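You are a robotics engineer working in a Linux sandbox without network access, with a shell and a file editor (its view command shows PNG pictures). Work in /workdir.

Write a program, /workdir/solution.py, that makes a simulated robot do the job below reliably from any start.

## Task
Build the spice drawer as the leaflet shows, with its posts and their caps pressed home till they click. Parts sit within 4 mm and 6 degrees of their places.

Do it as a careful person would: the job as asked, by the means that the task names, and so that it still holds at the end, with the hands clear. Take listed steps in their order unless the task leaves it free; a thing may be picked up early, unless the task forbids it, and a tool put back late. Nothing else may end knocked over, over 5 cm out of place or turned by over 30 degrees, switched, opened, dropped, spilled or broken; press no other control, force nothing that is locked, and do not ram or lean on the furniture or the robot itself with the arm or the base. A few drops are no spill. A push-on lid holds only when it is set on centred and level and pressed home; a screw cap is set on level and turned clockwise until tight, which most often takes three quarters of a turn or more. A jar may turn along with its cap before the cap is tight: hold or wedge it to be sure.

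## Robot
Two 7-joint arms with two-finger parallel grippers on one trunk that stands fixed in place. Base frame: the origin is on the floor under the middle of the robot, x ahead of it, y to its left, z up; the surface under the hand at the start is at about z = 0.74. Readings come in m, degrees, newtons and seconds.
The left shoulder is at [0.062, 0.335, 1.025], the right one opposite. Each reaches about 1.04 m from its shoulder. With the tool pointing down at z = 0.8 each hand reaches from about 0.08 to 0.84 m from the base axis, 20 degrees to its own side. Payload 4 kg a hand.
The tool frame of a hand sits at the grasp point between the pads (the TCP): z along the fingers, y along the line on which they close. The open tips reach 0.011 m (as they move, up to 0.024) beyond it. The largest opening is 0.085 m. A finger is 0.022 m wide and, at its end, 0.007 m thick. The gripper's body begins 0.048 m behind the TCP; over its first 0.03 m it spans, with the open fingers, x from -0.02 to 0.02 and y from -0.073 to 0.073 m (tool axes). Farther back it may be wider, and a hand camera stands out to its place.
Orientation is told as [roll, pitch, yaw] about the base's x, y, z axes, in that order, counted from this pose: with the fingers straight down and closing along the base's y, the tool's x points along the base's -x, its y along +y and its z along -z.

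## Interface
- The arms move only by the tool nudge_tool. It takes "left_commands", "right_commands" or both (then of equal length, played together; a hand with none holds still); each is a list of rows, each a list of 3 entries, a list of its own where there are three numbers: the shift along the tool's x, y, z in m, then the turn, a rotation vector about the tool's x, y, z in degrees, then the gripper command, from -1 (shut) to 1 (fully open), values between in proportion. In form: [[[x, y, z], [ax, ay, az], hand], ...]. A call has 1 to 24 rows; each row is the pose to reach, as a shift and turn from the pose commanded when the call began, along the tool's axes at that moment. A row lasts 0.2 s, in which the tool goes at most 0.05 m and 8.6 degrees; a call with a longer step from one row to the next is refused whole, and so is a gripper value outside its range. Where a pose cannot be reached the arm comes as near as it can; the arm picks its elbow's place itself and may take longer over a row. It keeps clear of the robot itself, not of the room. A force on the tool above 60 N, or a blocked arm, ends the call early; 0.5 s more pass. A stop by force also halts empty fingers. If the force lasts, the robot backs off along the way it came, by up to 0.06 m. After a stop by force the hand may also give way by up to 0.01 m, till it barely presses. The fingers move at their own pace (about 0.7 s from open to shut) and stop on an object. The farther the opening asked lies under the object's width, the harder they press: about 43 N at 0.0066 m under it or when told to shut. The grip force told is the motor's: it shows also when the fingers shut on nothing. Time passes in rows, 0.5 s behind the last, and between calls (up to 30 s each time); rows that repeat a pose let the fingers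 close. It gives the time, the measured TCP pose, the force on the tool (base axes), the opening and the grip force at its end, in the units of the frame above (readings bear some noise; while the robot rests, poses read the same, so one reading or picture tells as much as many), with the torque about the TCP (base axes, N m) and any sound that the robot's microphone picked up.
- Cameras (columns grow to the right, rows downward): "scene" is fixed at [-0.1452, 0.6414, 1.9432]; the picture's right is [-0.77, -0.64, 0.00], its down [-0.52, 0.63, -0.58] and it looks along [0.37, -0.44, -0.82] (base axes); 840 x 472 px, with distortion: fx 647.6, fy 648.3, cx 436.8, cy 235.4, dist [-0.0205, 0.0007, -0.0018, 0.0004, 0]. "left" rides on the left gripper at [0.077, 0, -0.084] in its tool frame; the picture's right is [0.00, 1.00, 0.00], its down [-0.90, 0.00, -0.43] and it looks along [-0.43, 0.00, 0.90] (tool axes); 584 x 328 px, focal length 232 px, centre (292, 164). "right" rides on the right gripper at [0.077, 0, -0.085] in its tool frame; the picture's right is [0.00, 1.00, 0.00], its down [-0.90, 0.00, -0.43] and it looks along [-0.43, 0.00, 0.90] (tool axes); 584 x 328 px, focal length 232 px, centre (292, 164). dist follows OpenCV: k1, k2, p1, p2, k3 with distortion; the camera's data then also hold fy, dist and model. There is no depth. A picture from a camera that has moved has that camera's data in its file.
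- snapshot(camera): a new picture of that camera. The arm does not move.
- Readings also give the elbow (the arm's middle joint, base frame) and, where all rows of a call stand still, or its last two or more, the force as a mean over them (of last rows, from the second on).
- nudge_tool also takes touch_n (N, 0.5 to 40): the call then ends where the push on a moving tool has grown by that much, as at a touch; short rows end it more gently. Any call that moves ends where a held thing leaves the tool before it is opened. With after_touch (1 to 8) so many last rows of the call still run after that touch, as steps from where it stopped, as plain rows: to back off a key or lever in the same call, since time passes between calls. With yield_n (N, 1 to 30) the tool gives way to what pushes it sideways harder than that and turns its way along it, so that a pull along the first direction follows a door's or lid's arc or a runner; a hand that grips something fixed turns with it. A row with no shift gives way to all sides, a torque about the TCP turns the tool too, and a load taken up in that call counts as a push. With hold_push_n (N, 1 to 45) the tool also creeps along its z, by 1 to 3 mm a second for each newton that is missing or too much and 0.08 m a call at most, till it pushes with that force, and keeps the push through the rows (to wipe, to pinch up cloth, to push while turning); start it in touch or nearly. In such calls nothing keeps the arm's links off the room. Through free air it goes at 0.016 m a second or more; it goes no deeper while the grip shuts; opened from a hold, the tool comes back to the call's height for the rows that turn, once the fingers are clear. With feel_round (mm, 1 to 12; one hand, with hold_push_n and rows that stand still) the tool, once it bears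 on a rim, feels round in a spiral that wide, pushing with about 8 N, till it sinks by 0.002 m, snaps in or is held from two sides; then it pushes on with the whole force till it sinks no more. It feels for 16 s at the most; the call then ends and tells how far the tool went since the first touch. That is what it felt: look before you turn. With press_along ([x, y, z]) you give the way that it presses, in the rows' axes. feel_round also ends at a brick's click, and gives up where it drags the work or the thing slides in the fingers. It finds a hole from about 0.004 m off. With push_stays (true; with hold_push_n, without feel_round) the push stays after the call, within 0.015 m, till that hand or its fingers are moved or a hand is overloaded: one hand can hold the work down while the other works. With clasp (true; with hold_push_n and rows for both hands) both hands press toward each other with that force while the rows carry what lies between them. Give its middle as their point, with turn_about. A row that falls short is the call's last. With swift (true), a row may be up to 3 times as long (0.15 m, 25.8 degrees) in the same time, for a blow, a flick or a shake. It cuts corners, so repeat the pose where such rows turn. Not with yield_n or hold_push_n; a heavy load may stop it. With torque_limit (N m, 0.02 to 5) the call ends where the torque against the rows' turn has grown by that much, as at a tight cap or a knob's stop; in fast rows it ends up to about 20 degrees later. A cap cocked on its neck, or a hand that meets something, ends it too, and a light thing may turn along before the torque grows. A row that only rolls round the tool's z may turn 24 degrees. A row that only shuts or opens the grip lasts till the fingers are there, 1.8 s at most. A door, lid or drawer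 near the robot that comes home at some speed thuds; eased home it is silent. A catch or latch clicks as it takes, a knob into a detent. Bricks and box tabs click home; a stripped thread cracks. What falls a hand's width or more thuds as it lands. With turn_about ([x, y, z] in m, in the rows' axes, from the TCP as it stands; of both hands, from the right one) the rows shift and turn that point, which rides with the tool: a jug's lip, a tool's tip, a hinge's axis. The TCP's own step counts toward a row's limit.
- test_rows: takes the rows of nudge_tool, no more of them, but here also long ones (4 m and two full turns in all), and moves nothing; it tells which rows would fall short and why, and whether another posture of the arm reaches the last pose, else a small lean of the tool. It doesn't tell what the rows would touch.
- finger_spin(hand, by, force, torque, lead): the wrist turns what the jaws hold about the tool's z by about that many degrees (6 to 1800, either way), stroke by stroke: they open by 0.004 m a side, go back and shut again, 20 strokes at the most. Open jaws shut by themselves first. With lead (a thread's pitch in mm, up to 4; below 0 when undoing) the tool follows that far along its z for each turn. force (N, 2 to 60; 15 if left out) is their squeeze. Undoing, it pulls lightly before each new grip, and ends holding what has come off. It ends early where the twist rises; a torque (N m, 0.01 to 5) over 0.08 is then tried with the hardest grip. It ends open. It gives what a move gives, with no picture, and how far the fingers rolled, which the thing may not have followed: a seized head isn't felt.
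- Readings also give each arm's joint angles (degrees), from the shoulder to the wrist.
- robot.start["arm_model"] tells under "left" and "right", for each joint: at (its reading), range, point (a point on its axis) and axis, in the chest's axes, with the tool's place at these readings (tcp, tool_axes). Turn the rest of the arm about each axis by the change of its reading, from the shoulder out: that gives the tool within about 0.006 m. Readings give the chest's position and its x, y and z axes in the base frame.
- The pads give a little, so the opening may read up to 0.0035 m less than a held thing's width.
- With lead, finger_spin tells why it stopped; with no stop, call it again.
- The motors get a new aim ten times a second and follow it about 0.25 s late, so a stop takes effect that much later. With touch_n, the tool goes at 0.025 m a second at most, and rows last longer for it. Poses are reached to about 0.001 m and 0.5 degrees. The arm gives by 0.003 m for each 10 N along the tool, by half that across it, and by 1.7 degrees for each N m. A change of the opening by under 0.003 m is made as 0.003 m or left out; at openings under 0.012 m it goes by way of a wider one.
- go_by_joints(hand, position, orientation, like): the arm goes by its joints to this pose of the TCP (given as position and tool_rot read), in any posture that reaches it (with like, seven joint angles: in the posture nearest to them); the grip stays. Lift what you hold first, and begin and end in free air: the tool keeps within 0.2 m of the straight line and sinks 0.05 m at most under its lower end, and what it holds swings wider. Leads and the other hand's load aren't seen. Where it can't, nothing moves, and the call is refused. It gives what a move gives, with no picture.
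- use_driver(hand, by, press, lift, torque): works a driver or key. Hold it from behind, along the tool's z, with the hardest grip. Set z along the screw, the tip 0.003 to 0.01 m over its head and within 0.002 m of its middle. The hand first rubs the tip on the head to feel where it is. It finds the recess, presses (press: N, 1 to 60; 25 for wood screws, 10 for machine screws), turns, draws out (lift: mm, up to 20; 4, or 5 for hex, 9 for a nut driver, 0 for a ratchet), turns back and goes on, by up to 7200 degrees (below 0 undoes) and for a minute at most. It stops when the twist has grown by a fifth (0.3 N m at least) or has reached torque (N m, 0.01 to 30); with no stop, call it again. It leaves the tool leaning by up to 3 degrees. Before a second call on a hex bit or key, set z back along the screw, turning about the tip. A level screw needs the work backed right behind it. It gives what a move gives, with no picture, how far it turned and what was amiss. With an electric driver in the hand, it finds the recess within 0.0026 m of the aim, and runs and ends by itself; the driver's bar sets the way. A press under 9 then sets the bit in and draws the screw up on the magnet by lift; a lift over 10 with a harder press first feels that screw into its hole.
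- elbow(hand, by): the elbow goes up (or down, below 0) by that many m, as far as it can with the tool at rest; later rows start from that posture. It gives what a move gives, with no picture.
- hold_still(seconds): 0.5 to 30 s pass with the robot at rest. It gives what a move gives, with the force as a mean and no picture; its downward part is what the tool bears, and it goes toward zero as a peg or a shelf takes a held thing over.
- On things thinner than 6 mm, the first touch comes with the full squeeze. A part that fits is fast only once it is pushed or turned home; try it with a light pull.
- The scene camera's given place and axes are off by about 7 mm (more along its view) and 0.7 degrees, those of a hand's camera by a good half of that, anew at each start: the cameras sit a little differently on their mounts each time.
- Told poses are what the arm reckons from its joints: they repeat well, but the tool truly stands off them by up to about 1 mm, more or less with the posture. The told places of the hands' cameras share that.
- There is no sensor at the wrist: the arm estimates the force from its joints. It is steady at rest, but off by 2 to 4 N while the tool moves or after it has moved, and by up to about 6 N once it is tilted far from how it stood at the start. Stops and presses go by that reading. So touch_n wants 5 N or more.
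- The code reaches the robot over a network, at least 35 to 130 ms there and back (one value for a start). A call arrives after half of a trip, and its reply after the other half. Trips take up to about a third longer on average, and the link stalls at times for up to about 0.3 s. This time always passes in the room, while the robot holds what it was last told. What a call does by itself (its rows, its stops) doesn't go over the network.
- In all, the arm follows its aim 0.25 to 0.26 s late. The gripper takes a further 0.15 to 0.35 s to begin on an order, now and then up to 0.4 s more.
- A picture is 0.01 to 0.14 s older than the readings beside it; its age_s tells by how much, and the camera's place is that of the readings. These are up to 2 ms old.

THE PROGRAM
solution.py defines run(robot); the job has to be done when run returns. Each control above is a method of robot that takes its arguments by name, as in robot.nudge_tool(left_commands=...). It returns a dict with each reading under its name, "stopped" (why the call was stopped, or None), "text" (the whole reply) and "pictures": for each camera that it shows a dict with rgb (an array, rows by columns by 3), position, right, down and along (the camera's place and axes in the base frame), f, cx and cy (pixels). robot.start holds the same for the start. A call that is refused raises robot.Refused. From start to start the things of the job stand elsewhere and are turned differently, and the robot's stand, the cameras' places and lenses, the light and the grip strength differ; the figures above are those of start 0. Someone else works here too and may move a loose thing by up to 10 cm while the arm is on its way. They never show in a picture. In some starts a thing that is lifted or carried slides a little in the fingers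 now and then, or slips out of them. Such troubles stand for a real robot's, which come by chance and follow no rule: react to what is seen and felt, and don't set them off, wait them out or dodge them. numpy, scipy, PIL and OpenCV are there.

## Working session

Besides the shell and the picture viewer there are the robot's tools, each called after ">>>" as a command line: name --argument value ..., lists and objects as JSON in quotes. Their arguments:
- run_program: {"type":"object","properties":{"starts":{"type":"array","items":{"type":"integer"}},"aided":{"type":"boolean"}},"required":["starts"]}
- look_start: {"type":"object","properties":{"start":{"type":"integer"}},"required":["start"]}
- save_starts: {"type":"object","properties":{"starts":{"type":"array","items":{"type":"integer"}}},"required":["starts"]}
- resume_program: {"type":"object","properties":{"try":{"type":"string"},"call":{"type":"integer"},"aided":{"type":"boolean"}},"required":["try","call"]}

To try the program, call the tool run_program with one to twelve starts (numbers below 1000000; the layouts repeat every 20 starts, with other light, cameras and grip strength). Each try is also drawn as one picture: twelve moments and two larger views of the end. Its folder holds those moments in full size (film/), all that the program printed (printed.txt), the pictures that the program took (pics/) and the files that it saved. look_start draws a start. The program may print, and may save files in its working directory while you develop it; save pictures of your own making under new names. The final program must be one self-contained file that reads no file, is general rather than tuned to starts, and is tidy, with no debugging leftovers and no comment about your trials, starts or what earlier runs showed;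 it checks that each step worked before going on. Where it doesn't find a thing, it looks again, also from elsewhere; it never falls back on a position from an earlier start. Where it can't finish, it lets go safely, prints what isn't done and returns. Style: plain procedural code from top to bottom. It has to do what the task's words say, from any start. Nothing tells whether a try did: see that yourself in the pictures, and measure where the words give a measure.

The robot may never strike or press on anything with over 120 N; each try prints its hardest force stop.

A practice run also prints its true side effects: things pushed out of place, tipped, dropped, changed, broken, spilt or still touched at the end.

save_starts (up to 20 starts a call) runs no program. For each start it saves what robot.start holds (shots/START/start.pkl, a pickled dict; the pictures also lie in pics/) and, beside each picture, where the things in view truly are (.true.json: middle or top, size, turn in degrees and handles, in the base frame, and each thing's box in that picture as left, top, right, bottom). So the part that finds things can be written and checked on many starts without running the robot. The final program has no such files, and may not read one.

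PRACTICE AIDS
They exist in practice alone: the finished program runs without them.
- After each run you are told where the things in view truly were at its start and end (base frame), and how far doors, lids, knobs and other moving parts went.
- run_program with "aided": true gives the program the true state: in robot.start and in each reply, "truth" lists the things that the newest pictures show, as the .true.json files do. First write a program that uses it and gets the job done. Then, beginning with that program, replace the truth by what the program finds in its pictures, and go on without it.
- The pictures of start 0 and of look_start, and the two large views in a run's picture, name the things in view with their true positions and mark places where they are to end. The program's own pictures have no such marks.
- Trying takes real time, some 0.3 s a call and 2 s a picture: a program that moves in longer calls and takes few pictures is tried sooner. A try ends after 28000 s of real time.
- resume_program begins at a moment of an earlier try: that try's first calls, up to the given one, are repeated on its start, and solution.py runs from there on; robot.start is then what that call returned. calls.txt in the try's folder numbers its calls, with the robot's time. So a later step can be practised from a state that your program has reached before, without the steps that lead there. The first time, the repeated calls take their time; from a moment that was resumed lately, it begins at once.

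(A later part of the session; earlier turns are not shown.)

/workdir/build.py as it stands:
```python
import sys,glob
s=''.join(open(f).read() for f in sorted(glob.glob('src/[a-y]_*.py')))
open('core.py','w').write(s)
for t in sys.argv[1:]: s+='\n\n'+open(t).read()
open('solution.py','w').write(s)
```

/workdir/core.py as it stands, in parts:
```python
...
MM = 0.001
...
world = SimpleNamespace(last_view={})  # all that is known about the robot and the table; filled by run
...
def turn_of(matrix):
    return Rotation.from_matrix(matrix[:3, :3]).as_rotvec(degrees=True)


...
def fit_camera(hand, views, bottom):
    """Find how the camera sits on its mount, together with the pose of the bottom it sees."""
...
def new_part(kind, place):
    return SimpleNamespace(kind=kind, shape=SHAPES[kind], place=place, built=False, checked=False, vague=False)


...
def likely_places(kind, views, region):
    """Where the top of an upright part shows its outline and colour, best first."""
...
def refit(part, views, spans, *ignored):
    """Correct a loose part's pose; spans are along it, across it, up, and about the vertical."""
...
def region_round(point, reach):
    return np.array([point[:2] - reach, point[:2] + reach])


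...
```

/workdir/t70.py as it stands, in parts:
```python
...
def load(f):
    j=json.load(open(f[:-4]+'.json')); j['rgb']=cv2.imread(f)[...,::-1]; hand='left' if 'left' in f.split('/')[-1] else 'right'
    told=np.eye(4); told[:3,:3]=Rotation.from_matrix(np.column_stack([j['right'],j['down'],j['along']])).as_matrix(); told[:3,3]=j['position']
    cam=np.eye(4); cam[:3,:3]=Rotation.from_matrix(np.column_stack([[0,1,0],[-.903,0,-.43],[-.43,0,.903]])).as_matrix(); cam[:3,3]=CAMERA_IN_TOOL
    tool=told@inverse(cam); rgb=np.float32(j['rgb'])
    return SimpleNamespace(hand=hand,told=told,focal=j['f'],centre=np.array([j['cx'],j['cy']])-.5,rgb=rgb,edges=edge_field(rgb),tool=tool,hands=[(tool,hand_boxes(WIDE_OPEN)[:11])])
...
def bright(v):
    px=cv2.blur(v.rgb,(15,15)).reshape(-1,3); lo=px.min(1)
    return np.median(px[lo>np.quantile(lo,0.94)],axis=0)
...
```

```bash
cd /workdir && cat src/f_handling.py
```

```text
# ---------------------------------------------------------------- handling

GUIDES = {  # how far above its seat a part meets each thing that guides it, in mm
    "post": [12], "front": [92], "back": [92], "side": [92], "short divider": [66, 59],
    "long divider": [66, 58, 29], "long rail": [26], "short rail": [26], "cap": [92 - CAP_SEAT]}
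NUDGES = [  # along and across the part in mm, and about the vertical in mm at its ends
    (0, 0, 0), (0, 0, 0), (0, 1, 0), (0, -1, 0), (1, 0, 0), (-1, 0, 0), (0, 0, 1), (0, 0, -1),
    (1.5, 1.5, 0), (-1.5, -1.5, 0), (1.5, -1.5, 0), (-1.5, 1.5, 0), (0, 2.2, 0), (0, -2.2, 0)]


def use_hand(hand):
    go_to_rest(OTHER[hand])
    world.busy = hand


def rise(hand, height):
    """Straight up, until the TCP is at this height."""
    if height > world.aim[hand][2, 3]:
        move(hand, raised(world.aim[hand], height - world.aim[hand][2, 3]), 0.02)


def beside(hand, tool):
    """A pose from which the camera sees the side of what is under the tool."""
    choices = [shifted(tool, side * 0.08 * tool[:3, 1] + [0, 0, 0.02]) for side in (-1, 1)]
    return min(choices, key=lambda choice: min(strain_at(hand, choice), 20) + 5 * choice[0, 3])


def is_there(part, views):
    """Whether the views show a loose part about where it is thought to be; corrects its pose."""
    searches = np.array([8, 5, 0, 4]) * MM, np.array([part.shape.high[0], 0, 0, 0])
    result = max((refit(part, views, spans) for spans in searches), key=lambda result: result.merit)
    newest = refit(new_part(part.kind, result.place), views[-1:], np.zeros(4), part)
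    least = 0.4 - 0.03 * world.troubles
    debug("  confirm", part.kind, result.share, result.count, result.merit, (result.place[:3, 3] - part.place[:3, 3]) * 1e3)
    if part.kind in ("front", "back"):
        reverse = new_part(part.kind, result.place @ pose(turn=(0, 0, 180)))
        if refit(reverse, views, np.array([3, 2, 0, 0]) * MM, part).merit > result.merit + 0.07 * result.count:
            debug("NOTE reversed")
            return False
    if result.share < least or newest.count > 20 and newest.share < least - 0.1:
        debug("NOTE gone", result.share, newest.share)
        return False
    part.place = result.place
    return True


def confirm(part, views):
    before = part.place
    if not (there := is_there(part, views)):
        lose(part)
    if not there or misfit(part, before) > 0.02:
        raise Trouble(f"the {part.kind} is not where it was", middle_of(part))


def fit_drawer(views, near, spread, guess=np.eye(4)):
    """The motion that makes the drawer, after a first guess at it, match the views."""
    result = fit([(part.shape, guess @ part.place) for part in built()], guess @ near, views, blockers_but(*built()),
                 [5 * MM, 5 * MM, 0, 0, 0, 1.5], spread, 1)
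    debug("  drawer", views[0].hand, result.share, result.count, (result.motion @ guess @ near - near)[:3, 3] * 1e3, turn_of(result.motion @ guess))
    if result.share < 0.32:
        raise Trouble("the drawer is not where it was", world.parts[0].place[:3, 3])
    return result.motion @ guess


def move_drawer(motion):
    for part in built():
        part.place = motion @ part.place


def refit_drawer(views, near, guess=np.eye(4)):
    """Correct the drawer's pose to what the views show."""
    move_drawer(fit_drawer(views, near, [3 * MM, 3 * MM, 1e-5, 1e-3, 1e-3, 1], guess))


def side_view(hand, near):
    """A view of the watching hand, with its camera's pose corrected to agree with the drawer."""
    view = take_view(hand)
    view.told = inverse(fit_drawer([view], near, [3 * MM, 3 * MM, MM, 0.1, 0.1, 1])) @ view.told
    return view


def pick(plan):
    """Look at the part while the hand comes down on it, grip it and lift it."""
    part, hand, grasp = plan.part, plan.hand, plan.grasp
    world.clicked = False
    use_hand(hand)
    set_fingers(hand, plan.opening)
    above = aloft(plan.source, grasp)
    lookout = tool_pose(above[:3, 3], heading_of(above), np.clip(tilt_of(above), -10, 25))
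    views = [look_from(hand, beside(hand, lookout))]
    confirm(part, views)
    travel(hand, above)
    views.append(take_view(hand))
    confirm(part, views)
    source = closing(part, grasp, plan.lean)[0]
    out = way_out(source)
    over = transform(part.place, part.shape.corners)[:, 2].max() + 35 * MM - source[2, 3]
    world.missed += marks_of(source)
    if not move(hand, shifted(source, over * out), 0.005, touch=9):
        raise Trouble(f"something is in the way of the {part.kind}")
    confirm(part, views + [take_view(hand)])
    source, shut, _ = closing(part, grasp, plan.lean)
    move(hand, shifted(source, over * out))
    if not move(hand, shifted(source, 8 * MM * out), 0.004, touch=9):
        raise Trouble(f"something is in the way of the {part.kind}")
    if not move(hand, source, 0.003, touch=7):
        move(hand, shifted(world.aim[hand], (2.5 * MM + (measured(hand) - world.aim[hand])[:3, 3] @ out) * out))
    set_fingers(hand, SHUT)
    if gap_between(source, shut)[0] > MM:
        move(hand, shut, 0.002)
    miss = inverse(shut) @ measured(hand)
    debug("  gripped", opening_of(hand) * 1e3, miss[:3, 3] * 1e3, turn_of(miss), force_on(hand))
    if not grips(plan):
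        lose(part)
        raise Trouble(f"the fingers have missed the {part.kind}")
    world.missed, world.finds = world.missed[:-2], []
    plan.grasp = changed(grasp, tool=grasp.tool @ pose(miss[:3, 3] * [1, 0, 1], turn_of(miss) * [0, 1, 0]))
    world.held = plan
    rise(hand, aloft(shut, grasp)[2, 3])


def fit_hold(plan, views, along, up, pitch):
    """Correct the part's pose in the fingers, searching so far in the plane of the pads."""
    part, tool = plan.part, measured(plan.hand)
    pads = tool @ pose((0, 0, 8 * MM), (0, -tilt_of(tool), 0))
    result = fit([(part.shape, part.place)], pads, views, blockers_but(part), [along, 0, up, 0, pitch, 0],
                 [2 * MM if along else 0.2 * MM, 0.5 * MM, 2 * MM, 0.3, 0.5, 0.2], 5)
    debug("  hold", result.share, result.count, (inverse(pads) @ result.motion @ pads)[:3, 3] * 1e3, turn_of(inverse(pads) @ result.motion @ pads))
    part.place = result.motion @ part.place
    plan.grasp = changed(plan.grasp, tool=inverse(part.place) @ tool)
    return result.share


def look_at_hold(plan, near, guided=False):
    """See with both cameras where the drawer is and how the part sits in the fingers."""
    own = take_view(plan.hand)
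    refit_drawer([own], near)
    side = side_view(OTHER[plan.hand], near)
    fit_hold(plan, [side], 0 if guided else 10 * MM, 10 * MM, 7)
    if fit_hold(plan, [own, side], 0 if guided else 3 * MM, 3 * MM, 1.5) < 0.35:
        raise Trouble(f"the {plan.part.kind} has shifted in the fingers")
    note("hold", plan.part)


def hand_over(giver):
    """Pass the part to the other hand in the air."""
    part, taker = giver.part, giver.taker
    go_to_rest(taker.hand)
    travel(giver.hand, giver.meeting @ giver.grasp.tool)
    set_fingers(taker.hand, passing_opening(taker))
    try:
        travel(taker.hand, backed_off(part.place @ taker.grasp.tool))
        fit_hold(giver, [take_view(hand) for hand in HANDS], 10 * MM, 10 * MM, 7)
        move(taker.hand, backed_off(part.place @ taker.grasp.tool))
        if not move(taker.hand, part.place @ taker.grasp.tool, 0.005, touch=9):
            raise Trouble(f"the other hand cannot get at the {part.kind}")
        set_fingers(taker.hand, SHUT)
        debug("  taken", opening_of(taker.hand) * 1e3, force_on(taker.hand), force_on(giver.hand))
        if not grips(taker):
            raise Trouble(f"the other hand has missed the {part.kind}")
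        world.held, world.busy = taker, taker.hand
    finally:
        empty = giver if holds(taker.hand) else taker
        set_fingers(empty.hand, passing_opening(empty))
        move(empty.hand, backed_off(world.aim[empty.hand]), 0.015)
        go_to_rest(empty.hand)


def start_watching(hand, part):
    for tool in watching_poses(hand, part):
        return travel(hand, tool)
    raise Trouble("the free hand finds no place to look from")


def sink(hand, height, touch):
    """Straight down until the TCP is at this height or meets something. Tells how far off it ends."""
    start = world.aim[hand]
    for _ in range(2):
        move(hand, raised(start, world.aim[hand][2, 3] - start[2, 3] + height - measured(hand)[2, 3]), 0.003, touch)
        debug("  sunk", (measured(hand)[2, 3] - height) * 1e3, force_on(hand), world.reading[hand + "_moment"])
        if measured(hand)[2, 3] - height < 2.5 * MM:
            break
    return measured(hand)[2, 3] - height


def misfit(part, target):
    """How far the part's corners are from where they should be."""
    corners = part.shape.corners
    return np.linalg.norm(transform(part.place, corners) - transform(target, corners), axis=1).max()


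def lower(plan, place, nudge):
    """Bring the part down its guides, looking behind each one. Tells whether it reached its seat."""
    part, hand, bottom = plan.part, plan.hand, world.parts[0]
    guides = np.array(GUIDES[part.kind]) * MM
    for _ in range(4):
        hover = raised(bottom.place @ place, guides[0] + 9 * MM)
        if not move(hand, hover @ plan.grasp.tool, 0.005, touch=9):
            raise Trouble(f"something is in the way of the {part.kind}")
        look_at_hold(plan, bottom.place @ place)
        if misfit(part, raised(bottom.place @ place, guides[0] + 9 * MM)) < 3 * MM:
            break
    along, across, turn = np.array(nudge) * MM
    target = bottom.place @ place @ pose((along, across, 0), (0, 0, np.degrees(turn / max(part.shape.high[0], 0.05))))
    move(hand, raised(target, guides[0] + 3 * MM) @ plan.grasp.tool)
    debug("  line")
    for level in [*np.maximum(guides - 6.5 * MM, 3 * MM), 0]:
        touch = 8 if level > guides[0] - 10 * MM else 12
        left = sink(hand, (target @ plan.grasp.tool)[2, 3] + level - MM * (level == 0), touch)
        if part.kind in CLICKING:
            return left < 2.5 * MM
        look_at_hold(plan, target, guided=True)
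        debug("  level", level * 1e3, left * 1e3, misfit(part, raised(target, level)) * 1e3)
        if misfit(part, raised(target, level)) > 3.5 * MM:
            return False
    return True


def press(hand):
    """Push straight down, harder and harder, until it clicks."""
    spot = measured(hand)[:3, 3]
    for _ in range(24):
        if world.clicked or force_on(hand)[2] > 50:
            break
        drift = (measured(hand)[:3, 3] - spot) * [1, 1, 0]
        move(hand, shifted(world.aim[hand], -0.7 * drift - [0, 0, 2.5 * MM]))
        debug("  press", (measured(hand)[:3, 3] - spot) * 1e3, force_on(hand), world.clicked)
    move(hand, measured(hand))
    return world.clicked


def back_out(plan, seat, clear):
    """Lift the part out of its guides, unless it has gone home after all and holds fast. Tells whether it came."""
    hand, home = plan.hand, (seat @ plan.grasp.tool)[2, 3]
    for height in measured(hand)[2, 3] + 2 * MM, home + clear:
        rise(hand, height)
        if world.clicked or force_on(hand)[2] < -9:
            debug("NOTE late click")
            sink(hand, home, 8)
            return False
    travel(hand, aloft(world.aim[hand], plan.grasp))
    return True


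def let_go(plan, opening):
    world.held = None
    set_fingers(plan.hand, opening)
    rise(plan.hand, aloft(world.aim[plan.hand], plan.grasp)[2, 3])


def count_as_built(part, place):
    """Take a part for being in this place of the drawer, but for the play that it has there."""
    seat = world.parts[0].place @ place
    play = np.array([0, 0, 0] if part.kind in CLICKING else [3.2, 0.6, 0]) * MM
    part.place = seat @ pose(np.clip((inverse(seat) @ part.place)[:3, 3], -play, play))
    part.built, part.checked, part.slot = True, False, place


def sits_well(part, views, along):
    """Whether the views show a part in its place; it is sought so far along its length.

    One that has been seen there before is only doubted if it is plainly gone.
    """
    result = refit(part, views, np.array([along, MM, 4 * MM * (not part.checked), MM]))
    miss = inverse(world.parts[0].place @ part.slot) @ result.place
    debug("  placed", part.kind, result.share, result.count, miss[:3, 3] * 1e3, turn_of(miss))
    if result.share < 0.3 or np.abs(miss[1:3, 3]).max() > 3.5 * MM:
        return part.checked and (result.share > 0.15 or result.count < 300)
    part.place = result.place
    count_as_built(part, part.slot)
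    part.checked = True
    return True


def insert(plan, place):
    """Carry the part to its place in the drawer, and set it in."""
    part, hand, watcher = plan.part, plan.hand, OTHER[plan.hand]
    bottom, place = world.parts[0], place @ plan.turn
    clear = (GUIDES[part.kind][0] + 9) * MM
    travel(hand, aloft(bottom.place @ place @ plan.grasp.tool, plan.grasp))
    start_watching(watcher, changed(part, place=raised(bottom.place @ place, clear)))
    look_at_hold(plan, bottom.place @ place)
    for nudge in NUDGES:
        seated = lower(plan, place, nudge) and (part.kind not in CLICKING or press(hand))
        if seated or not back_out(plan, bottom.place @ place, clear):
            break
    else:
        raise Trouble(f"the {part.kind} does not go in")
    count_as_built(part, place)
    let_go(plan, plan.release)
    own = take_view(hand)
    refit_drawer([own], part.place)
    if not sits_well(part, [own, side_view(watcher, part.place)], 0):
        raise Trouble(f"the {part.kind} does not sit in its place", middle_of(part))
    note("placed", part)
    go_to_rest(watcher)


def drag(part):
    """Draw a part that cannot be gripped into the open. It has to be found again afterwards."""
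    if plan := next(filter(None, (plan_drag(part, sag * MM) for sag in (14, 9, 4))), None):
        hand = plan.hand
        debug("NOTE drag", part.kind, hand, plan.cost, middle_of(part), plan.shift, plan.lever, heading_of(plan.source), tilt_of(plan.source))
        use_hand(hand)
        set_fingers(hand, SHUT)
        above = raised(plan.source, max(world.ceiling + 0.04 - plan.source[2, 3], 0.04))
        travel(hand, above)
        world.missed.append(middle_of(part) + plan.shift)
        if move(hand, raised(plan.source, 0.02), 0.005, touch=9):
            move(hand, raised(plan.source, -0.012), 0.002, touch=6)
            debug("  pressed", (measured(hand) - plan.source)[:3, 3] * 1e3, force_on(hand))
            follow(hand, [world.aim[hand]] * 15, hold_push_n=8)
            follow(hand, line_to(world.aim[hand], shifted(world.aim[hand], plan.shift), 0.004), hold_push_n=8)
            debug("  dragged", (measured(hand) - plan.source)[:3, 3] * 1e3, force_on(hand))
            part.place = shifted(part.place, plan.shift)
        rise(hand, above[2, 3])
    lose(part)
    raise Trouble(f"the {part.kind} cannot be gripped where it lies", middle_of(part))


def park(part):
    """Set a part down on a free spot of the table; if it cannot be gripped, work it free."""
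    plan = plan_parking(part)
    if not plan and world.held:
        raise Trouble(f"the {part.kind} cannot be put aside")
    if not plan and not (plan := plan_clearing(part)):
        drag(part)
    part = plan.part
    debug("park", part.kind, plan.hand, plan.cost, part.place[:2, 3], plan.place[:2, 3], yaw_of(plan.place))
    if not world.held:
        pick(plan)
    hand, seat = plan.hand, plan.place @ plan.turn @ plan.grasp.tool
    use_hand(hand)
    travel(hand, aloft(seat, plan.grasp))
    arrived = move(hand, raised(seat, 8 * MM), 0.005, touch=9)
    if arrived:
        move(hand, raised(seat, -2 * MM), 0.002, touch=5)
    move(hand, raised(world.aim[hand], measured(hand)[2, 3] - world.aim[hand][2, 3]))
    let_go(plan, plan.release)
    part.checked = True
    if not arrived:
        raise Trouble(f"the {part.kind} has come down on something")
    part.place = plan.place @ plan.turn
    part.vague = is_astray(part)


def pull_drawer():
    """Draw the drawer to its site by one of its posts."""
    bottom, plans = world.parts[0], []
    motion = world.site @ inverse(bottom.place)
    for post in built(*CLICKING):
        options = [changed(option, cost=option.cost + 5 * post.place[0, 3]
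                           + strain_at(option.hand, motion @ option.source)) for option in pick_options(post)]
        plans += with_room([option for option in options if option.cost < 12], room_at_source, obstacles(all_but(post)))
    if plan := cheapest(plans):
        hand, post = plan.hand, plan.part
        use_hand(hand)
        set_fingers(hand, plan.opening)
        refit_drawer([look_from(hand, aloft(plan.source, plan.grasp))], post.place)
        source = post.place @ plan.grasp.tool
        if not move(hand, source, 0.005, touch=9):
            raise Trouble("something is in the way of the post")
        set_fingers(hand, SHUT)
        start = measured(hand)
        for step in line_to(world.aim[hand], world.site @ inverse(bottom.place) @ source, 0.008):
            move(hand, step, 0.002)
            debug("  pull", (measured(hand) - start)[:3, 3] * 1e3, turn_of(measured(hand) @ inverse(start)), force_on(hand), world.reading[hand + "_moment"])
            if np.linalg.norm(force_on(hand)) > 30:
                break
        move(hand, measured(hand))
        moved = measured(hand) @ inverse(start) @ post.place
        move_drawer(flat_pose(*moved[:2, 3], post.place[2, 3], yaw_of(moved)) @ inverse(post.place))
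        let_go(plan, plan.opening)
    world.site = bottom.place
```

```bash
cd /workdir && cat src/g_main.py; cat dbg.py; cat inj.py; cat ex9.py
```

```text
# ---------------------------------------------------------------- the job


def start_up(robot):
    vars(world).update(robot=robot, reading=robot.start, parts=[], lost=[], fixed=[], missed=[], finds=[], held=None,
                       busy="left", clicked=False, searched=False, troubles=0, ceiling=SAFE_Z, site=None)
    world.aim = {hand: measured(hand) for hand in HANDS}
    world.asked = {hand: WIDE_OPEN for hand in HANDS}
    world.arms = {hand: arm_geometry(robot.start, hand) for hand in HANDS}
    world.camera_fix = {hand: np.eye(4) for hand in HANDS}
    world.white = {hand: np.float32([175, 158, 140]) for hand in HANDS}


def take_stock():
    """Find the bottom, all parts, and what else is on the table."""
    views = []
    for hand in HANDS[::-1]:
        use_hand(hand)
        place, seen = survey(hand)
        views += seen
    if place[0, 1] < 0:
        place = place @ pose(turn=(0, 0, 180))
    world.parts = [changed(new_part("bottom", place), built=True)]
    region = place[:2, 3] + [[-0.32, -0.72], [0.4, 0.72]]
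    for kind in COUNTS:
        find_upright(kind, views, region)
    map_table(views, region)
    world.site = choose_site()
    debug("site", (world.site - world.parts[0].place)[:3, 3], yaw_of(world.site))


def open_places():
    """The kinds and places that are still to be filled, in the leaflet's order, the far ones first."""
    return [(kind, place) for kind, places in STEPS
            for place in sorted(places, key=lambda place: -(world.site @ place)[0, 3])
            if not any(gap_between(part.slot, place)[0] < 0.02 for part in built(kind))]


def fitted_place(kind, place):
    """The dividers follow the ribs, wherever the front and the back have come to sit."""
    if "divider" not in kind:
        return place
    into = inverse(world.parts[0].place)
    front, back = ((into @ built(wall)[0].place)[0, 3] for wall in ("front", "back"))
    turn = -np.degrees((back - front) / (2 * HOLE_Y * MM)) * (kind == "short divider")
    return shifted(place, ((front + back) / 2, 0, 0)) @ pose(turn=(0, 0, turn))


def find_lost(views, point):
    """Bring the lost parts that the views show back among the known ones."""
    lines = lines_in_space(views) if world.lost else []
    for part in sorted(world.lost, key=lambda part: -part.shape.high[0]):
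        if (place := find_anywhere(part, lines, views, point)) is None:
            continue
        world.lost = [other for other in world.lost if other is not part]
        sunk = TABLE_Z - transform(place, part.shape.corners)[:, 2].min()
        part = new_part(part.kind, raised(place, np.clip(sunk, 0, 2 * MM)))
        part.vague = is_astray(part) and np.linalg.norm((middle_of(part) - point)[:2]) > 0.06
        world.parts.append(part)
        world.finds.append(middle_of(part))
        debug("NOTE found", part.kind, middle_of(part), part.place[2, :3], yaw_of(part.place))
        for (kind, seat), turn in product(open_places(), turns_alike(part.kind)):
            home = kind == part.kind and misfit(part, world.parts[0].place @ seat @ turn) < 4 * MM
            if home and (kind not in CLICKING or world.clicked):
                count_as_built(part, seat @ turn)


def look_again(point):
    """Look closely round a point, and bring what is known of the drawer and the parts up to date."""
    hand = OTHER[world.held.hand] if world.held else "left" if point[1] > 0 else "right"
    use_hand(hand)
    set_fingers(hand, WIDE_OPEN)
    views, bottom = look_round(hand, point), world.parts[0]
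    if len(views) < 3:
        return
    if gap_to(bottom, [[*point[:2], TABLE_Z]]) < 0.16:
        try:
            refit_drawer(views, bottom.place)
        except Trouble:
            refit_drawer(views, bottom.place, drawer_guess(views))
    find_lost(views, point)
    doubted = [part for part in world.parts[1:] if np.linalg.norm((middle_of(part) - point)[:2]) < 0.16
               and not (part.built and part.kind in CLICKING or world.held and world.held.part is part)]
    gone = [part for part in doubted if not (sits_well(part, views, 4 * MM) if part.built else is_there(part, views))]
    for part in gone:
        lose(part)
    if gone:
        find_lost(views, point)
    standing = all_but(world.held.part) if world.held else world.parts
    world.ceiling = max(SAFE_Z, *(transform(part.place, part.shape.corners)[:, 2].max() + 0.014 for part in standing))


def search():
    """Look for the lost parts all over the table, first near where they were last."""
    last = middle_of(world.lost[0])
    spots = [np.array([x, y, TABLE_Z]) for x in (0.36, 0.52, 0.68) for y in np.arange(-0.54, 0.55, 0.18)]
    for spot in sorted([last, *spots], key=lambda spot: np.linalg.norm(spot - last)):
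        if world.lost:
            look_again(spot)
    world.searched = True
    world.troubles += bool(world.lost)


def track_down(kind):
    """Search for what is lost, and see from nearer what has only been seen from aside."""
    if world.lost and not (world.searched and loose(kind)):
        search()
    for part in loose():
        if part.vague:
            lose(part)
            look_again(middle_of(part))


def make_room(kind):
    """Park the other kinds of parts that are in the drawer's way, and draw it to its site."""
    for part in loose():
        if part.kind != kind and not part.checked:
            if is_in_the_way(part):
                park(part)
            part.checked = True
    distance, angle = gap_between(world.site, world.parts[0].place)
    if built("post") and (distance > 0.012 or angle > 4):
        pull_drawer()
        look_again(world.site[:3, 3])


def build_in(kind):
    """Set one part of this kind into the drawer; one that has fallen goes first."""
    places = [fitted_place(kind, place) for other, place in open_places() if other == kind]
    parts = [world.held.part] if world.held else list(filter(is_astray, loose(kind))) or loose(kind)
    for place in places:
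        target = world.parts[0].place @ place
        if plan := cheapest(plan_delivery(part, target) for part in parts):
            break
    else:
        if parts and (world.troubles or is_astray(parts[0])):
            park(parts[0])
        raise Trouble(f"no {kind} can be brought to its place", world.parts[0].place[:3, 3])
    debug("BUILD", kind, plan.hand, plan.cost, plan.part.place[:2, 3], "to", target[:2, 3], "heading", heading_of(plan.source),
          "tilt", tilt_of(plan.source), plan.grasp.tool[:3, 3] * 1e3, plan.opening, "HANDOVER" if plan.taker else "")
    if world.held:
        world.held = plan
    else:
        pick(plan)
    use_hand(plan.hand)
    if plan.taker:
        hand_over(plan)
    insert(world.held, place)


def stand_back():
    """Bring both hands up and away; only a part that is properly held stays in the fingers."""
    for hand in sorted(HANDS, key=lambda hand: hand == world.busy):
        if not holds(hand) and world.asked[hand] == SHUT:
            set_fingers(hand, min(opening_of(hand) + 0.01, WIDE_OPEN))
        rise(hand, aloft(world.aim[hand], world.held.grasp)[2, 3] if holds(hand) else world.ceiling + 0.04)
        go_to_rest(hand)


def next_step():
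    """Do the next thing that is due."""
    if world.site is None:
        take_stock()
    if world.held and (world.troubles > 2 or world.held.part.kind != open_places()[0][0]):
        park(world.held.part)
    if not world.held:
        track_down(open_places()[0][0])
        make_room(open_places()[0][0])
    kind = open_places()[0][0]
    checkpoint()
    build_in(kind)
    if kind in ("front", "back") or not open_places():
        look_again(world.parts[0].place[:3, 3])


def assemble():
    """Go step by step; after a trouble stand back, look again and go on. Tells why it gave up."""
    reason = point = None
    for _ in range(80):
        try:
            if reason:
                stand_back()
                if world.parts:
                    look_again(point)
            if world.parts and not open_places():
                return None
            next_step()
            reason, world.troubles = None, 0
        except (Trouble, ValueError, world.robot.Refused) as trouble:
            reason, point = (*trouble.args, measured(world.busy)[:3, 3])[:2]
            debug("TROUBLE", repr(trouble)[:8], reason, point)
            world.troubles += 1
            if world.troubles > 7:
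                break
    return reason or "parts keep coming out of their places"


def wind_up():
    """Set down what is still held, on a free spot or else straight below, and bring the hands clear."""
    if world.held:
        with suppress(Trouble, world.robot.Refused):
            park(world.held.part)
    if plan := world.held:
        with suppress(Trouble, world.robot.Refused):
            move(plan.hand, raised(world.aim[plan.hand], TABLE_Z - world.aim[plan.hand][2, 3]), 0.004, touch=5)
            let_go(plan, passing_opening(plan))
    with suppress(Trouble, world.robot.Refused):
        stand_back()


def run(robot):
    start_up(robot)
    reason = assemble()
    wind_up()
    if reason:
        missing = [f"{count - len(built(kind))} x {kind}" for kind, count in COUNTS.items() if count > len(built(kind))]
        print(f"Not done, because {reason}. Still to be set in: {', '.join(missing) or 'nothing'}.")
    else:
        print("The spice drawer is built.")
import pickle, traceback, sys, base64, zlib
LOG=[];PICS=[];TRUTH=[]
def note(tag,part):
    LOG.append(dict(tag=tag,kind=part.kind,place=part.place.copy(),time=world.reading['time'],n=len(PICS),truth=TRUTH[-1] if TRUTH else None))
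def take_view(h):
    r=world.robot.snapshot(camera=h); pic=r['pictures'][h]
    if r.get('truth'): TRUTH.append(r['truth'])
    PICS.append(dict(hand=h,tag='',pic={**pic,'rgb':cv2.imencode('.png',np.uint8(pic['rgb']))[1]},read={k:v for k,v in world.reading.items() if k!='pictures'},truth=r.get('truth'),
       parts=[(p.kind,p.place.copy(),p.built) for p in world.parts],held=world.held and (world.held.part.kind,world.held.hand,world.held.grasp.tool.copy())))
    return make_view(h,pic)
class Proxy:
    def __init__(s,robot,n=0): s.r=robot; s.start=robot.start; s.Refused=robot.Refused; s.n=n; s.f=open('replies.txt','w')
    def __getattr__(s,name):
        def call(**k):
            try: r=getattr(s.r,name)(**k)
            except s.Refused as e:
                print(s.n,name,'REFUSED',str(e)[:200],k.get('hand'),np.round(k.get('position',0),3),np.round(k.get('like',0)),file=s.f); raise
            s.n+=1
            if name!='snapshot':
                h=k.get('hand') or ('left' if 'left_commands' in k else 'right')
                heard=[l for l in r['text'].split('\n') if 'heard' in l]
                print(s.n,r['time'],name[:5],h,r[h+'_position'],r[h+'_force'],r[h+'_moment'],r[h+'_gripper_width'],r[h+'_finger_force'],np.int32(r[h+'_joint angles']),r['stopped'] or '',*heard,file=s.f)
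                if r['stopped'] and 'touch_n' not in k or any('snap' not in l for l in heard) or 'left the tool' in (r['stopped'] or ''): print('   !!',s.n,r['time'],r['stopped'],heard)
            return r
        return call
def checkpoint():
    d={k:v for k,v in vars(world).items() if k not in('robot','reading')}
    d['last_view']={h:SimpleNamespace(**{**vars(v),'rgb':np.zeros(v.rgb.shape,np.uint8),'edges':None}) for h,v in world.last_view.items()}
    open('ck_%04d.pkl'%world.robot.n,'wb').write(zlib.compress(pickle.dumps(d))); print('CK',world.robot.n,world.reading['time'])
RESUME=None
def run(robot):
    np.set_printoptions(suppress=True,precision=2,linewidth=200)
    out=sys.stdout; sys.stdout=open('debug.txt','w'); msg='DONE'
    try:
        if RESUME:
            vars(world).update(pickle.loads(zlib.decompress(base64.b64decode(RESUME[1]))))
            world.robot=Proxy(robot,RESUME[0]); world.reading=robot.start
            for p in world.parts: p.shape=SHAPES[p.kind]; p.vague=getattr(p,"vague",is_astray(p) and not p.built)
            world.searched=getattr(world,"searched",False); world.finds=getattr(world,"finds",[])
            if 'left_position' not in world.reading or True: take_reply(world.robot.hold_still(seconds=0.5))
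            resumed()
        else:
            start_up(Proxy(robot)); job()
    except Exception as e:
        traceback.print_exc(file=sys.stdout); msg='FAILED '+repr(e)
    sys.stdout.close(); sys.stdout=out; world.robot.f.close()
    print(msg,sum(p.built for p in world.parts))
    for i in range(0,len(PICS),90): pickle.dump(PICS[i:i+90],open('log_%02d.pkl'%(i//90),'wb'))
    pickle.dump(dict(log=[],notes=LOG,fix=world.camera_fix,white=world.white,start={k:v for k,v in robot.start.items() if k!='pictures'}),open('log.pkl','wb'))
def job():
    reason = assemble()
    wind_up()
    if reason: raise RuntimeError(reason)
def resumed(): job()
# practice harness: lets go of carried parts at random moments
class Proxy(Proxy):
    def go_by_joints(s,**k):
        call=super().__getattr__; h=k['hand']
        if 'rng' not in vars(s):
            s.rng=np.random.default_rng(int(abs(s.start['left_position'][0]*1e4+s.start['right_position'][1]*1e6))+SEED)
            s.when=set(s.rng.choice(20,NDROP,replace=False,p=np.array(WEIGHTS)/sum(WEIGHTS))+1); s.plan=None
        n=len(built())
        if holds(h) and n in s.when and not world.troubles and s.rng.uniform()<0.55:
            s.when.discard(n)
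            goal=np.eye(4); goal[:3,:3]=Rotation.from_euler('xyz',k['orientation'],degrees=True).as_matrix()@TOOL_AT_ZERO; goal[:3,3]=k['position']
            line=line_to(world.aim[h],goal,0.02); line=line[:max(1,int(s.rng.uniform()*len(line)+0.5))][:22]
            rows=[[st[:3,3].tolist(),turn_of(st).tolist(),-1] for st in (inverse(world.aim[h])@g for g in line)]
            r=call('nudge_tool')(**{h+'_commands':rows})
            if not r['stopped']:
                call('nudge_tool')(**{h+'_commands':[[[0,0,0],[0,0,0],min(1,2*(opening_of(h)+0.012)/WIDE_OPEN-1)]]})
                r=call('nudge_tool')(**{h+'_commands':[[[0,0,0],[0,0,0],-1]]})
                debug('NOTE INJECT',world.held.part.kind,r[h+'_position'])
            return {**r,'stopped':'injected'}
        return call('go_by_joints')(**k)
SEED=1; NDROP=4; WEIGHTS=[1]*16+[0.6]*4

def tr():
    r=world.robot.snapshot(camera='scene')
    b=[o for o in r['truth'] if 'bottom' in o['name']][0]
    return b['centre'],b['yaw'],b['tilt']
def resumed():
    world.aim={h:measured(h) for h in HANDS}
    b=world.parts[0].place; n=b[:3,0]*np.sign(b[0,0]); head=np.degrees(np.arctan2(n[1],n[0])); tilt=30
    far=b[:3,3]+n*(0.152+0.011+0.008+0.012*np.tan(np.radians(tilt))); far[2]=0.7455+0.011*np.sin(np.radians(tilt))
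    near=b[:3,3]-n*(0.152+0.011+0.008+0.04); near[2]=0.7455+0.011*np.sin(np.radians(15))
    L=tool_pose(far,head+180,-tilt)@pose((0,0,-finger_reach(0.08))); Rr=tool_pose(near,head+180,-15)@pose((0,0,-finger_reach(0.08)))
    for h,t in (('left',L),('right',Rr)):
        set_fingers(h,0.08); travel(h,raised(t,0.14)); debug(h,str(move(h,t,0.005,touch=9)),force_on(h))
    for i in range(N):
        move('left',shifted(L,-n*0.048),0.002); f=force_on('left'); s=world.reading['text']; a=tr() if i%4==0 else ''
        move('left',L); move('right',shifted(Rr,n*0.048),0.002); g=force_on('right'); s+=world.reading['text']; move('right',Rr)
        t=tr(); debug(i,f,g,str(a),str(t),str('heard' in s))
        if abs(t[0][0]-b[0,3])>0.012 or abs(t[0][1]-b[1,3])>0.025: debug('EVENT'); break
N=40
```

```bash
cd /workdir && cp -r src src_v6 && cat t70.py t71.py t74.py lg.py ck.py ed.py; head -20 b.txt; wc -l b.txt; ls runs | tail -40; df -h . | tail -1
```

```text
import glob,json,cv2,numpy as np,sys,pickle
from core import *
import core
def load(f):
    j=json.load(open(f[:-4]+'.json')); j['rgb']=cv2.imread(f)[...,::-1]; hand='left' if 'left' in f.split('/')[-1] else 'right'
    told=np.eye(4); told[:3,:3]=Rotation.from_matrix(np.column_stack([j['right'],j['down'],j['along']])).as_matrix(); told[:3,3]=j['position']
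    cam=np.eye(4); cam[:3,:3]=Rotation.from_matrix(np.column_stack([[0,1,0],[-.903,0,-.43],[-.43,0,.903]])).as_matrix(); cam[:3,3]=CAMERA_IN_TOOL
    tool=told@inverse(cam); rgb=np.float32(j['rgb'])
    return SimpleNamespace(hand=hand,told=told,focal=j['f'],centre=np.array([j['cx'],j['cy']])-.5,rgb=rgb,edges=edge_field(rgb),tool=tool,hands=[(tool,hand_boxes(WIDE_OPEN)[:11])])
world.parts=[]; world.camera_fix={h:np.eye(4) for h in HANDS}
def score(v,white,pt):
    world.white={v.hand:np.float32(white)}
    r=likely_places('bottom',[v],region_round(np.array(pt),0.36))
    return (r[0][0],r[0][1][:2,3],yaw_of(r[0][1]),r[1][0] if len(r)>1 else 0) if r else (0,[0,0],0,0)
def bright(v):
    px=cv2.blur(v.rgb,(15,15)).reshape(-1,3); lo=px.min(1)
    return np.median(px[lo>np.quantile(lo,0.94)],axis=0)
if __name__=='__main__':
  np.set_printoptions(precision=3,suppress=True)
  for d in sorted(glob.glob('runs/0[2-4]*_start*')):
    for h in HANDS:
        fs=[f for f in sorted(glob.glob(d+'/pics/*_%s.png'%h),key=lambda f:int(f.split('/')[-1].split('_')[0])) if '/000_' not in f]
        if not fs: continue
        v=load(fs[0])
        if np.linalg.norm(v.told[:3,3]-[.58,0,1.14])>0.01: continue
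        a=score(v,[175,158,140],[.58,0,.74]); w=bright(v); b=score(v,w,[.58,0,.74])
        print(d,h,w.round(),'old %.2f new %.2f second %.2f'%(a[0],b[0],b[3]),'moved %.3f'%np.linalg.norm(np.array(a[1])-b[1]),flush=True)
from t70 import *
from multiprocessing import Pool
cv2.setNumThreads(1)
def one(f):
    v=load(f)
    if np.linalg.norm(v.told[:3,3]-[.58,0,1.14])>0.01: return
    world.white={v.hand:bright(v)}
    out=[]
    for s,p in likely_places('bottom',[v],region_round(np.array([.58,0,.74]),0.36))[:3]:
        r=refit(new_part('bottom',p),[v],np.array([4,4,8,2])*MM)
        out.append('%.2f/%.2f/%d'%(s,r.share,r.count))
    return f+' '+' '.join(out)
if __name__=='__main__':
    F=[]
    for d in sorted(glob.glob('runs/0[2-4]*_start*')):
        for h in HANDS:
            fs=[f for f in sorted(glob.glob(d+'/pics/*_%s.png'%h),key=lambda f:int(f.split('/')[-1].split('_')[0])) if '/000_' not in f]
            F+=fs[:1]
    with Pool(3) as p:
        for r in p.imap(one,F[::-1]):
            if r: print(r,flush=True)
from t70 import *
import time
np.set_printoptions(precision=3,suppress=True,linewidth=200)
d='runs/041_start370/pics/'
world.reading={'time':0}; world.white={}; world.finds=[]; world.troubles=1; world.clicked=False; world.held=None; world.fixed=[]
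F=sorted(glob.glob(d+'*.png'),key=lambda f:int(f.split('/')[-1].split('_')[0]))
num=lambda f:int(f.split('/')[-1].split('_')[0])
bottom=flat_pose(0.535,0,0.759,-90)
for h in HANDS:
    V=[load(f) for f in F if h in f and num(f)>0][:15]
    b,s=fit_camera(h,V[:7],bottom); b,s=fit_camera(h,V,b); world.white[h]=white_of(V[:7],b); print(h,s,b[:3,3])
bottom=b; world.site=bottom
world.parts=[changed(new_part('bottom',bottom),built=True)]
for kind,places in STEPS[:5]:
    for place in places:
        if kind=='short divider' and (bottom@place)[1,3]>0.03: seat=place; continue
        p=new_part(kind,bottom@place); p.built=True; p.slot=place; p.checked=True; world.parts.append(p)
world.parts.append(new_part('long divider',flat_pose(0.515,0.33,0.744,0)))
import pickle; pickle.dump(({k:v for k,v in vars(world).items() if k!='robot'},seat),open('w370.pkl','wb'))
for lo,hi in ((639,653),(656,670),(694,706)):
    V=[load(f) for f in F if lo<=num(f)<=hi]
    refit_drawer(V,bottom)
    part=new_part('short divider',raised(bottom@seat,0.04))
    lines=lines_in_space(V); print(len(lines),'lines',[np.round(np.array(l).ravel(),3).tolist() for l in lines if np.linalg.norm((l[0]+l[1])[:2]/2-[.535,.065])<0.05])
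    print(find_anywhere(part,lines,V,middle_of(part)))
    r=refit(new_part('short divider',bottom@seat),V,np.array([4,1,4,1])*MM); print('seat',r.share,r.count,r.place[:3,3])
import pickle,glob,time,sys
from core import *
from off import draw,tile,tpose,layout_truth
np.set_printoptions(precision=2,suppress=True,linewidth=170)
def load(d):
    D=pickle.load(open(d+'/log.pkl','rb'))
    for f in sorted(glob.glob(d+'/log_*.pkl')): D['log']+=pickle.load(open(f,'rb'))
    world.camera_fix=D['fix']; world.white=D['white']
    world.arms={h:arm_geometry(D['start'],h) for h in HANDS}
    return D
def view_of(D,i):
    e=D['log'][i]; world.reading=e['read']
    pic={**e['pic'],'rgb':cv2.imdecode(e['pic']['rgb'],1)}
    v=make_view(e['hand'],pic); v.e=e
    world.parts=[]
    for k,p,b in e['parts']:
        q=new_part(k,p); q.built=b; world.parts.append(q)
    return v
def overlay(v,s=3,held=True):
    b=[(p.shape,p.place) for p in world.parts if p.built]
    h=v.e['held']; hb=[]
    if h and h[1]==v.hand: hb=[(SHAPES[h[0]],v.tool@inverse(h[2]))]
    im=draw(v,b,s,[(p,sh.boxes) for sh,p in hb])
    if hb: im=draw(v,hb,s,(),(0,0,255),im)
    return im
def at(D,t):
    return int(np.argmin([abs(e['read']['time']-t) for e in D['log']]))
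def pair(D,t):
    ii=[i for i,e in enumerate(D['log']) if abs(e['read']['time']-t)<0.06]
    return pair_at(D,ii[0])
def pair_at(D,i):
    side=view_of(D,i+1); own=view_of(D,i)
    k,h,g=own.e['held']; place=own.tool@inverse(g)
    part=min(loose(k),key=lambda p:np.linalg.norm(p.place[:3,3]-place[:3,3])); part.place=place
    plan=SimpleNamespace(hand=h,grasp=SimpleNamespace(tool=g.copy()))
    near=flat_pose(*place[:3,3],yaw_of(place))
    refit_drawer(own,near); side.told=inverse(fit_drawer(side,near,[3*MM,3*MM,MM,.1,.1,1]))@side.told
    return part,plan,own,side
# offline planning from a checkpoint
from lg import *
import zlib
def restore(f):
    vars(world).update(pickle.loads(zlib.decompress(open(f,'rb').read())))
    for p in world.parts: p.shape=SHAPES[p.kind]
    world.reading={'time':0,'left_gripper_width':.085,'right_gripper_width':.085}
def tell(plan):
    if not plan: return print('NONE')
    print(plan.hand,'cost %.1f face %d w %.0f open %.0f tilt %.0f roll %.2f'%(plan.cost,plan.grasp.face,plan.grasp.width*1e3,plan.opening*1e3,tilt_of(plan.source),plan.source[2,1]),plan.grasp.tool[:3,3]*1e3,'lean',plan.lean,'HAND' if plan.taker else '')
if __name__=='__main__':
  for f in sys.argv[1:]:
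    restore(f); kind,place=open_places()[0]
    for part in filter(is_astray,loose()):
        t=time.time(); o=pick_options(part); print(part.kind,middle_of(part),part.place[2,:3],'low %.4f'%transform(part.place,part.shape.corners)[:,2].min(),len(o),len(with_room(o,room_at_source,obstacles(all_but(part)))),end=' ')
        if part.kind==kind: tell(plan_delivery(part,world.parts[0].place@place))
        print('%.1fs'%(time.time()-t))
def sub(f,a,b):
    f='src/'+[x for x in __import__('os').listdir('src') if x.startswith(f)][0]
    s=open(f).read(); assert s.count(a)==1,(f,a,s.count(a)); open(f,'w').write(s.replace(a,b))
runs/041_start371/pics/009_right.png 0.94/0.96/159 0.61/0.12/181 0.60/0.42/130
runs/041_start371/pics/062_left.png 0.98/1.00/160 0.73/0.33/132 0.71/0.29/160
runs/041_start370/pics/008_right.png 1.09/0.93/153 0.74/0.43/158 0.72/0.35/140
runs/041_start370/pics/063_left.png 1.15/0.99/152 0.75/0.53/156 0.71/0.43/139
runs/041_start369/pics/008_right.png 1.08/0.98/140 0.77/0.42/152 0.72/0.32/158
runs/041_start369/pics/063_left.png 1.10/1.00/136 0.77/0.47/152 0.70/0.31/156
runs/041_start368/pics/008_right.png 1.14/1.00/151 0.80/0.45/158 0.73/0.32/158
runs/041_start368/pics/063_left.png 1.11/1.00/148 0.81/0.46/155 0.71/0.28/158
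runs/041_start367/pics/009_right.png 1.01/1.00/98 0.80/0.48/115 0.73/0.26/119
runs/041_start367/pics/063_left.png 1.09/1.00/158 0.75/0.41/154 0.72/0.27/158
runs/041_start366/pics/008_right.png 1.01/0.99/134 0.76/0.35/133 0.73/0.31/157
runs/041_start366/pics/059_left.png 0.94/0.99/126 0.65/0.28/125 0.59/0.37/126
runs/041_start365/pics/008_right.png 1.10/0.99/154 0.72/0.31/158 0.70/0.37/153
runs/041_start365/pics/062_left.png 0.96/0.99/131 0.69/0.30/149 0.58/0.32/130
runs/041_start364/pics/009_right.png 1.11/0.95/151 0.77/0.44/156 0.73/0.41/150
runs/041_start364/pics/063_left.png 1.15/1.00/152 0.77/0.41/158 0.72/0.42/133
runs/041_start363/pics/008_right.png 1.18/1.00/158 0.82/0.50/158 0.73/0.34/158
runs/041_start363/pics/063_left.png 1.05/1.00/99 0.82/0.50/101 0.73/0.27/117
runs/041_start362/pics/009_right.png 1.15/1.00/158 0.74/0.32/158 0.70/0.32/158
runs/041_start362/pics/064_left.png 1.18/1.00/158 0.74/0.28/158 0.73/0.39/158
164 b.txt
036_start322
036_start330
037_start320
038_start320
039_start343
039_start344
039_start345
039_start346
039_start347
039_start348
039_start349
039_start350
039_start351
039_start355
039_start358
039_start359
040_start358
041_start360
041_start361
041_start362
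041_start363
041_start364
041_start365
041_start366
041_start367
041_start368
041_start369
041_start370
041_start371
042_start365
043_start365
044_start365
045_start365
046_start365
047_start365
048_start365
049_start365
050_start345
051_start365
052_start365
/dev/vda        252G   15G   67G  19% /
```

```bash
cd /workdir && awk '{split($2,a,"/"); print a[2], $0}' b.txt | sort -n | head -12
```

```text
0.43 runs/034_start300/pics/064_left.png 0.75/0.43/162 0.67/0.28/133 0.65/0.20/181
0.72 runs/036_start314/pics/008_right.png 0.82/0.72/129 0.69/0.24/151 0.67/0.26/133
0.75 runs/034_start306/pics/007_right.png 0.95/0.75/134 0.78/0.36/133 0.76/0.30/155
0.84 runs/022_start207/pics/009_right.png 0.99/0.84/104 0.75/0.38/117 0.70/0.23/124
0.86 runs/023_start207/pics/009_right.png 0.99/0.86/104 0.76/0.34/124 0.71/0.21/124
0.89 runs/026_start103/pics/062_left.png 0.97/0.89/96 0.81/0.42/102 0.72/0.34/112
0.89 runs/039_start350/pics/008_right.png 0.99/0.89/151 0.74/0.27/158 0.72/0.21/150
0.91 runs/026_start105/pics/061_left.png 0.93/0.91/141 0.69/0.34/152 0.69/0.20/153
0.91 runs/035_start310/pics/062_left.png 1.15/0.91/152 0.79/0.35/158 0.74/0.30/158
0.92 runs/028_start125/pics/062_left.png 0.99/0.92/141 0.72/0.36/152 0.67/0.19/153
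0.92 runs/034_start309/pics/008_right.png 1.06/0.92/144 0.75/0.36/158 0.66/0.34/146
0.92 runs/034_start309/pics/062_left.png 0.87/0.92/142 0.75/0.40/154 0.65/0.29/142
```

```bash
cd /workdir && cat > t75.py <<'E'
from t70 import *
np.set_printoptions(precision=3,suppress=True)
for f in ['runs/034_start300/pics/064_left.png','runs/036_start314/pics/008_right.png','runs/034_start306/pics/007_right.png','runs/022_start207/pics/009_right.png']:
    v=load(f); world.white={v.hand:bright(v)}
    for s,p in likely_places('bottom',[v],region_round(np.array([.58,0,.74]),0.36))[:2]:
        o=[]
        for sp in ([4,4,8,2],[6,6,12,4],[8,8,15,6]):
            r=refit(new_part('bottom',p),[v],np.array(sp)*MM); o.append('%.2f'%r.share)
        world.camera_fix[v.hand]=np.eye(4)
        b,sh=fit_camera(v.hand,[v],p); fx=world.camera_fix[v.hand]; world.camera_fix[v.hand]=np.eye(4)
        print(f,'%.2f'%s,o,'fitcam %.2f'%sh,fx[:3,3]*1e3,turn_of(fx))
E
python3 build.py dbg.py >/dev/null; python3 t75.py
```

```text
runs/034_start300/pics/064_left.png 0.75 ['0.43', '0.51', '0.45'] fitcam 0.34 [ 0.118 -0.204 12.181] [-0.262 -0.487 -0.006]
runs/034_start300/pics/064_left.png 0.67 ['0.28', '0.28', '0.37'] fitcam 0.24 [ 0.005 -0.006 -0.527] [ 0.007 -0.052 -0.   ]
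runs/036_start314/pics/008_right.png 0.82 ['0.72', '1.00', '1.00'] fitcam 1.00 [-0.021 -0.135 14.78 ] [0.186 0.158 0.002]
runs/036_start314/pics/008_right.png 0.69 ['0.24', '0.24', '0.24'] fitcam 0.19 [-0.013 -0.086  6.167] [-0.085  0.161  0.002]
runs/034_start306/pics/007_right.png 0.95 ['0.75', '0.99', '0.99'] fitcam 0.99 [ -0.03    0.109 -11.641] [-0.086 -0.098 -0.001]
runs/034_start306/pics/007_right.png 0.78 ['0.36', '0.36', '0.45'] fitcam 0.36 [ 0.012  0.066 -6.981] [-0.018 -0.136 -0.001]
runs/022_start207/pics/009_right.png 0.99 ['0.84', '0.84', '0.84'] fitcam 0.78 [ 0.016 -0.017  2.779] [0.009 0.008 0.   ]
runs/022_start207/pics/009_right.png 0.75 ['0.38', '0.45', '0.48'] fitcam 0.34 [ 0.04  -0.01   4.915] [ 0.272 -0.111 -0.002]
```

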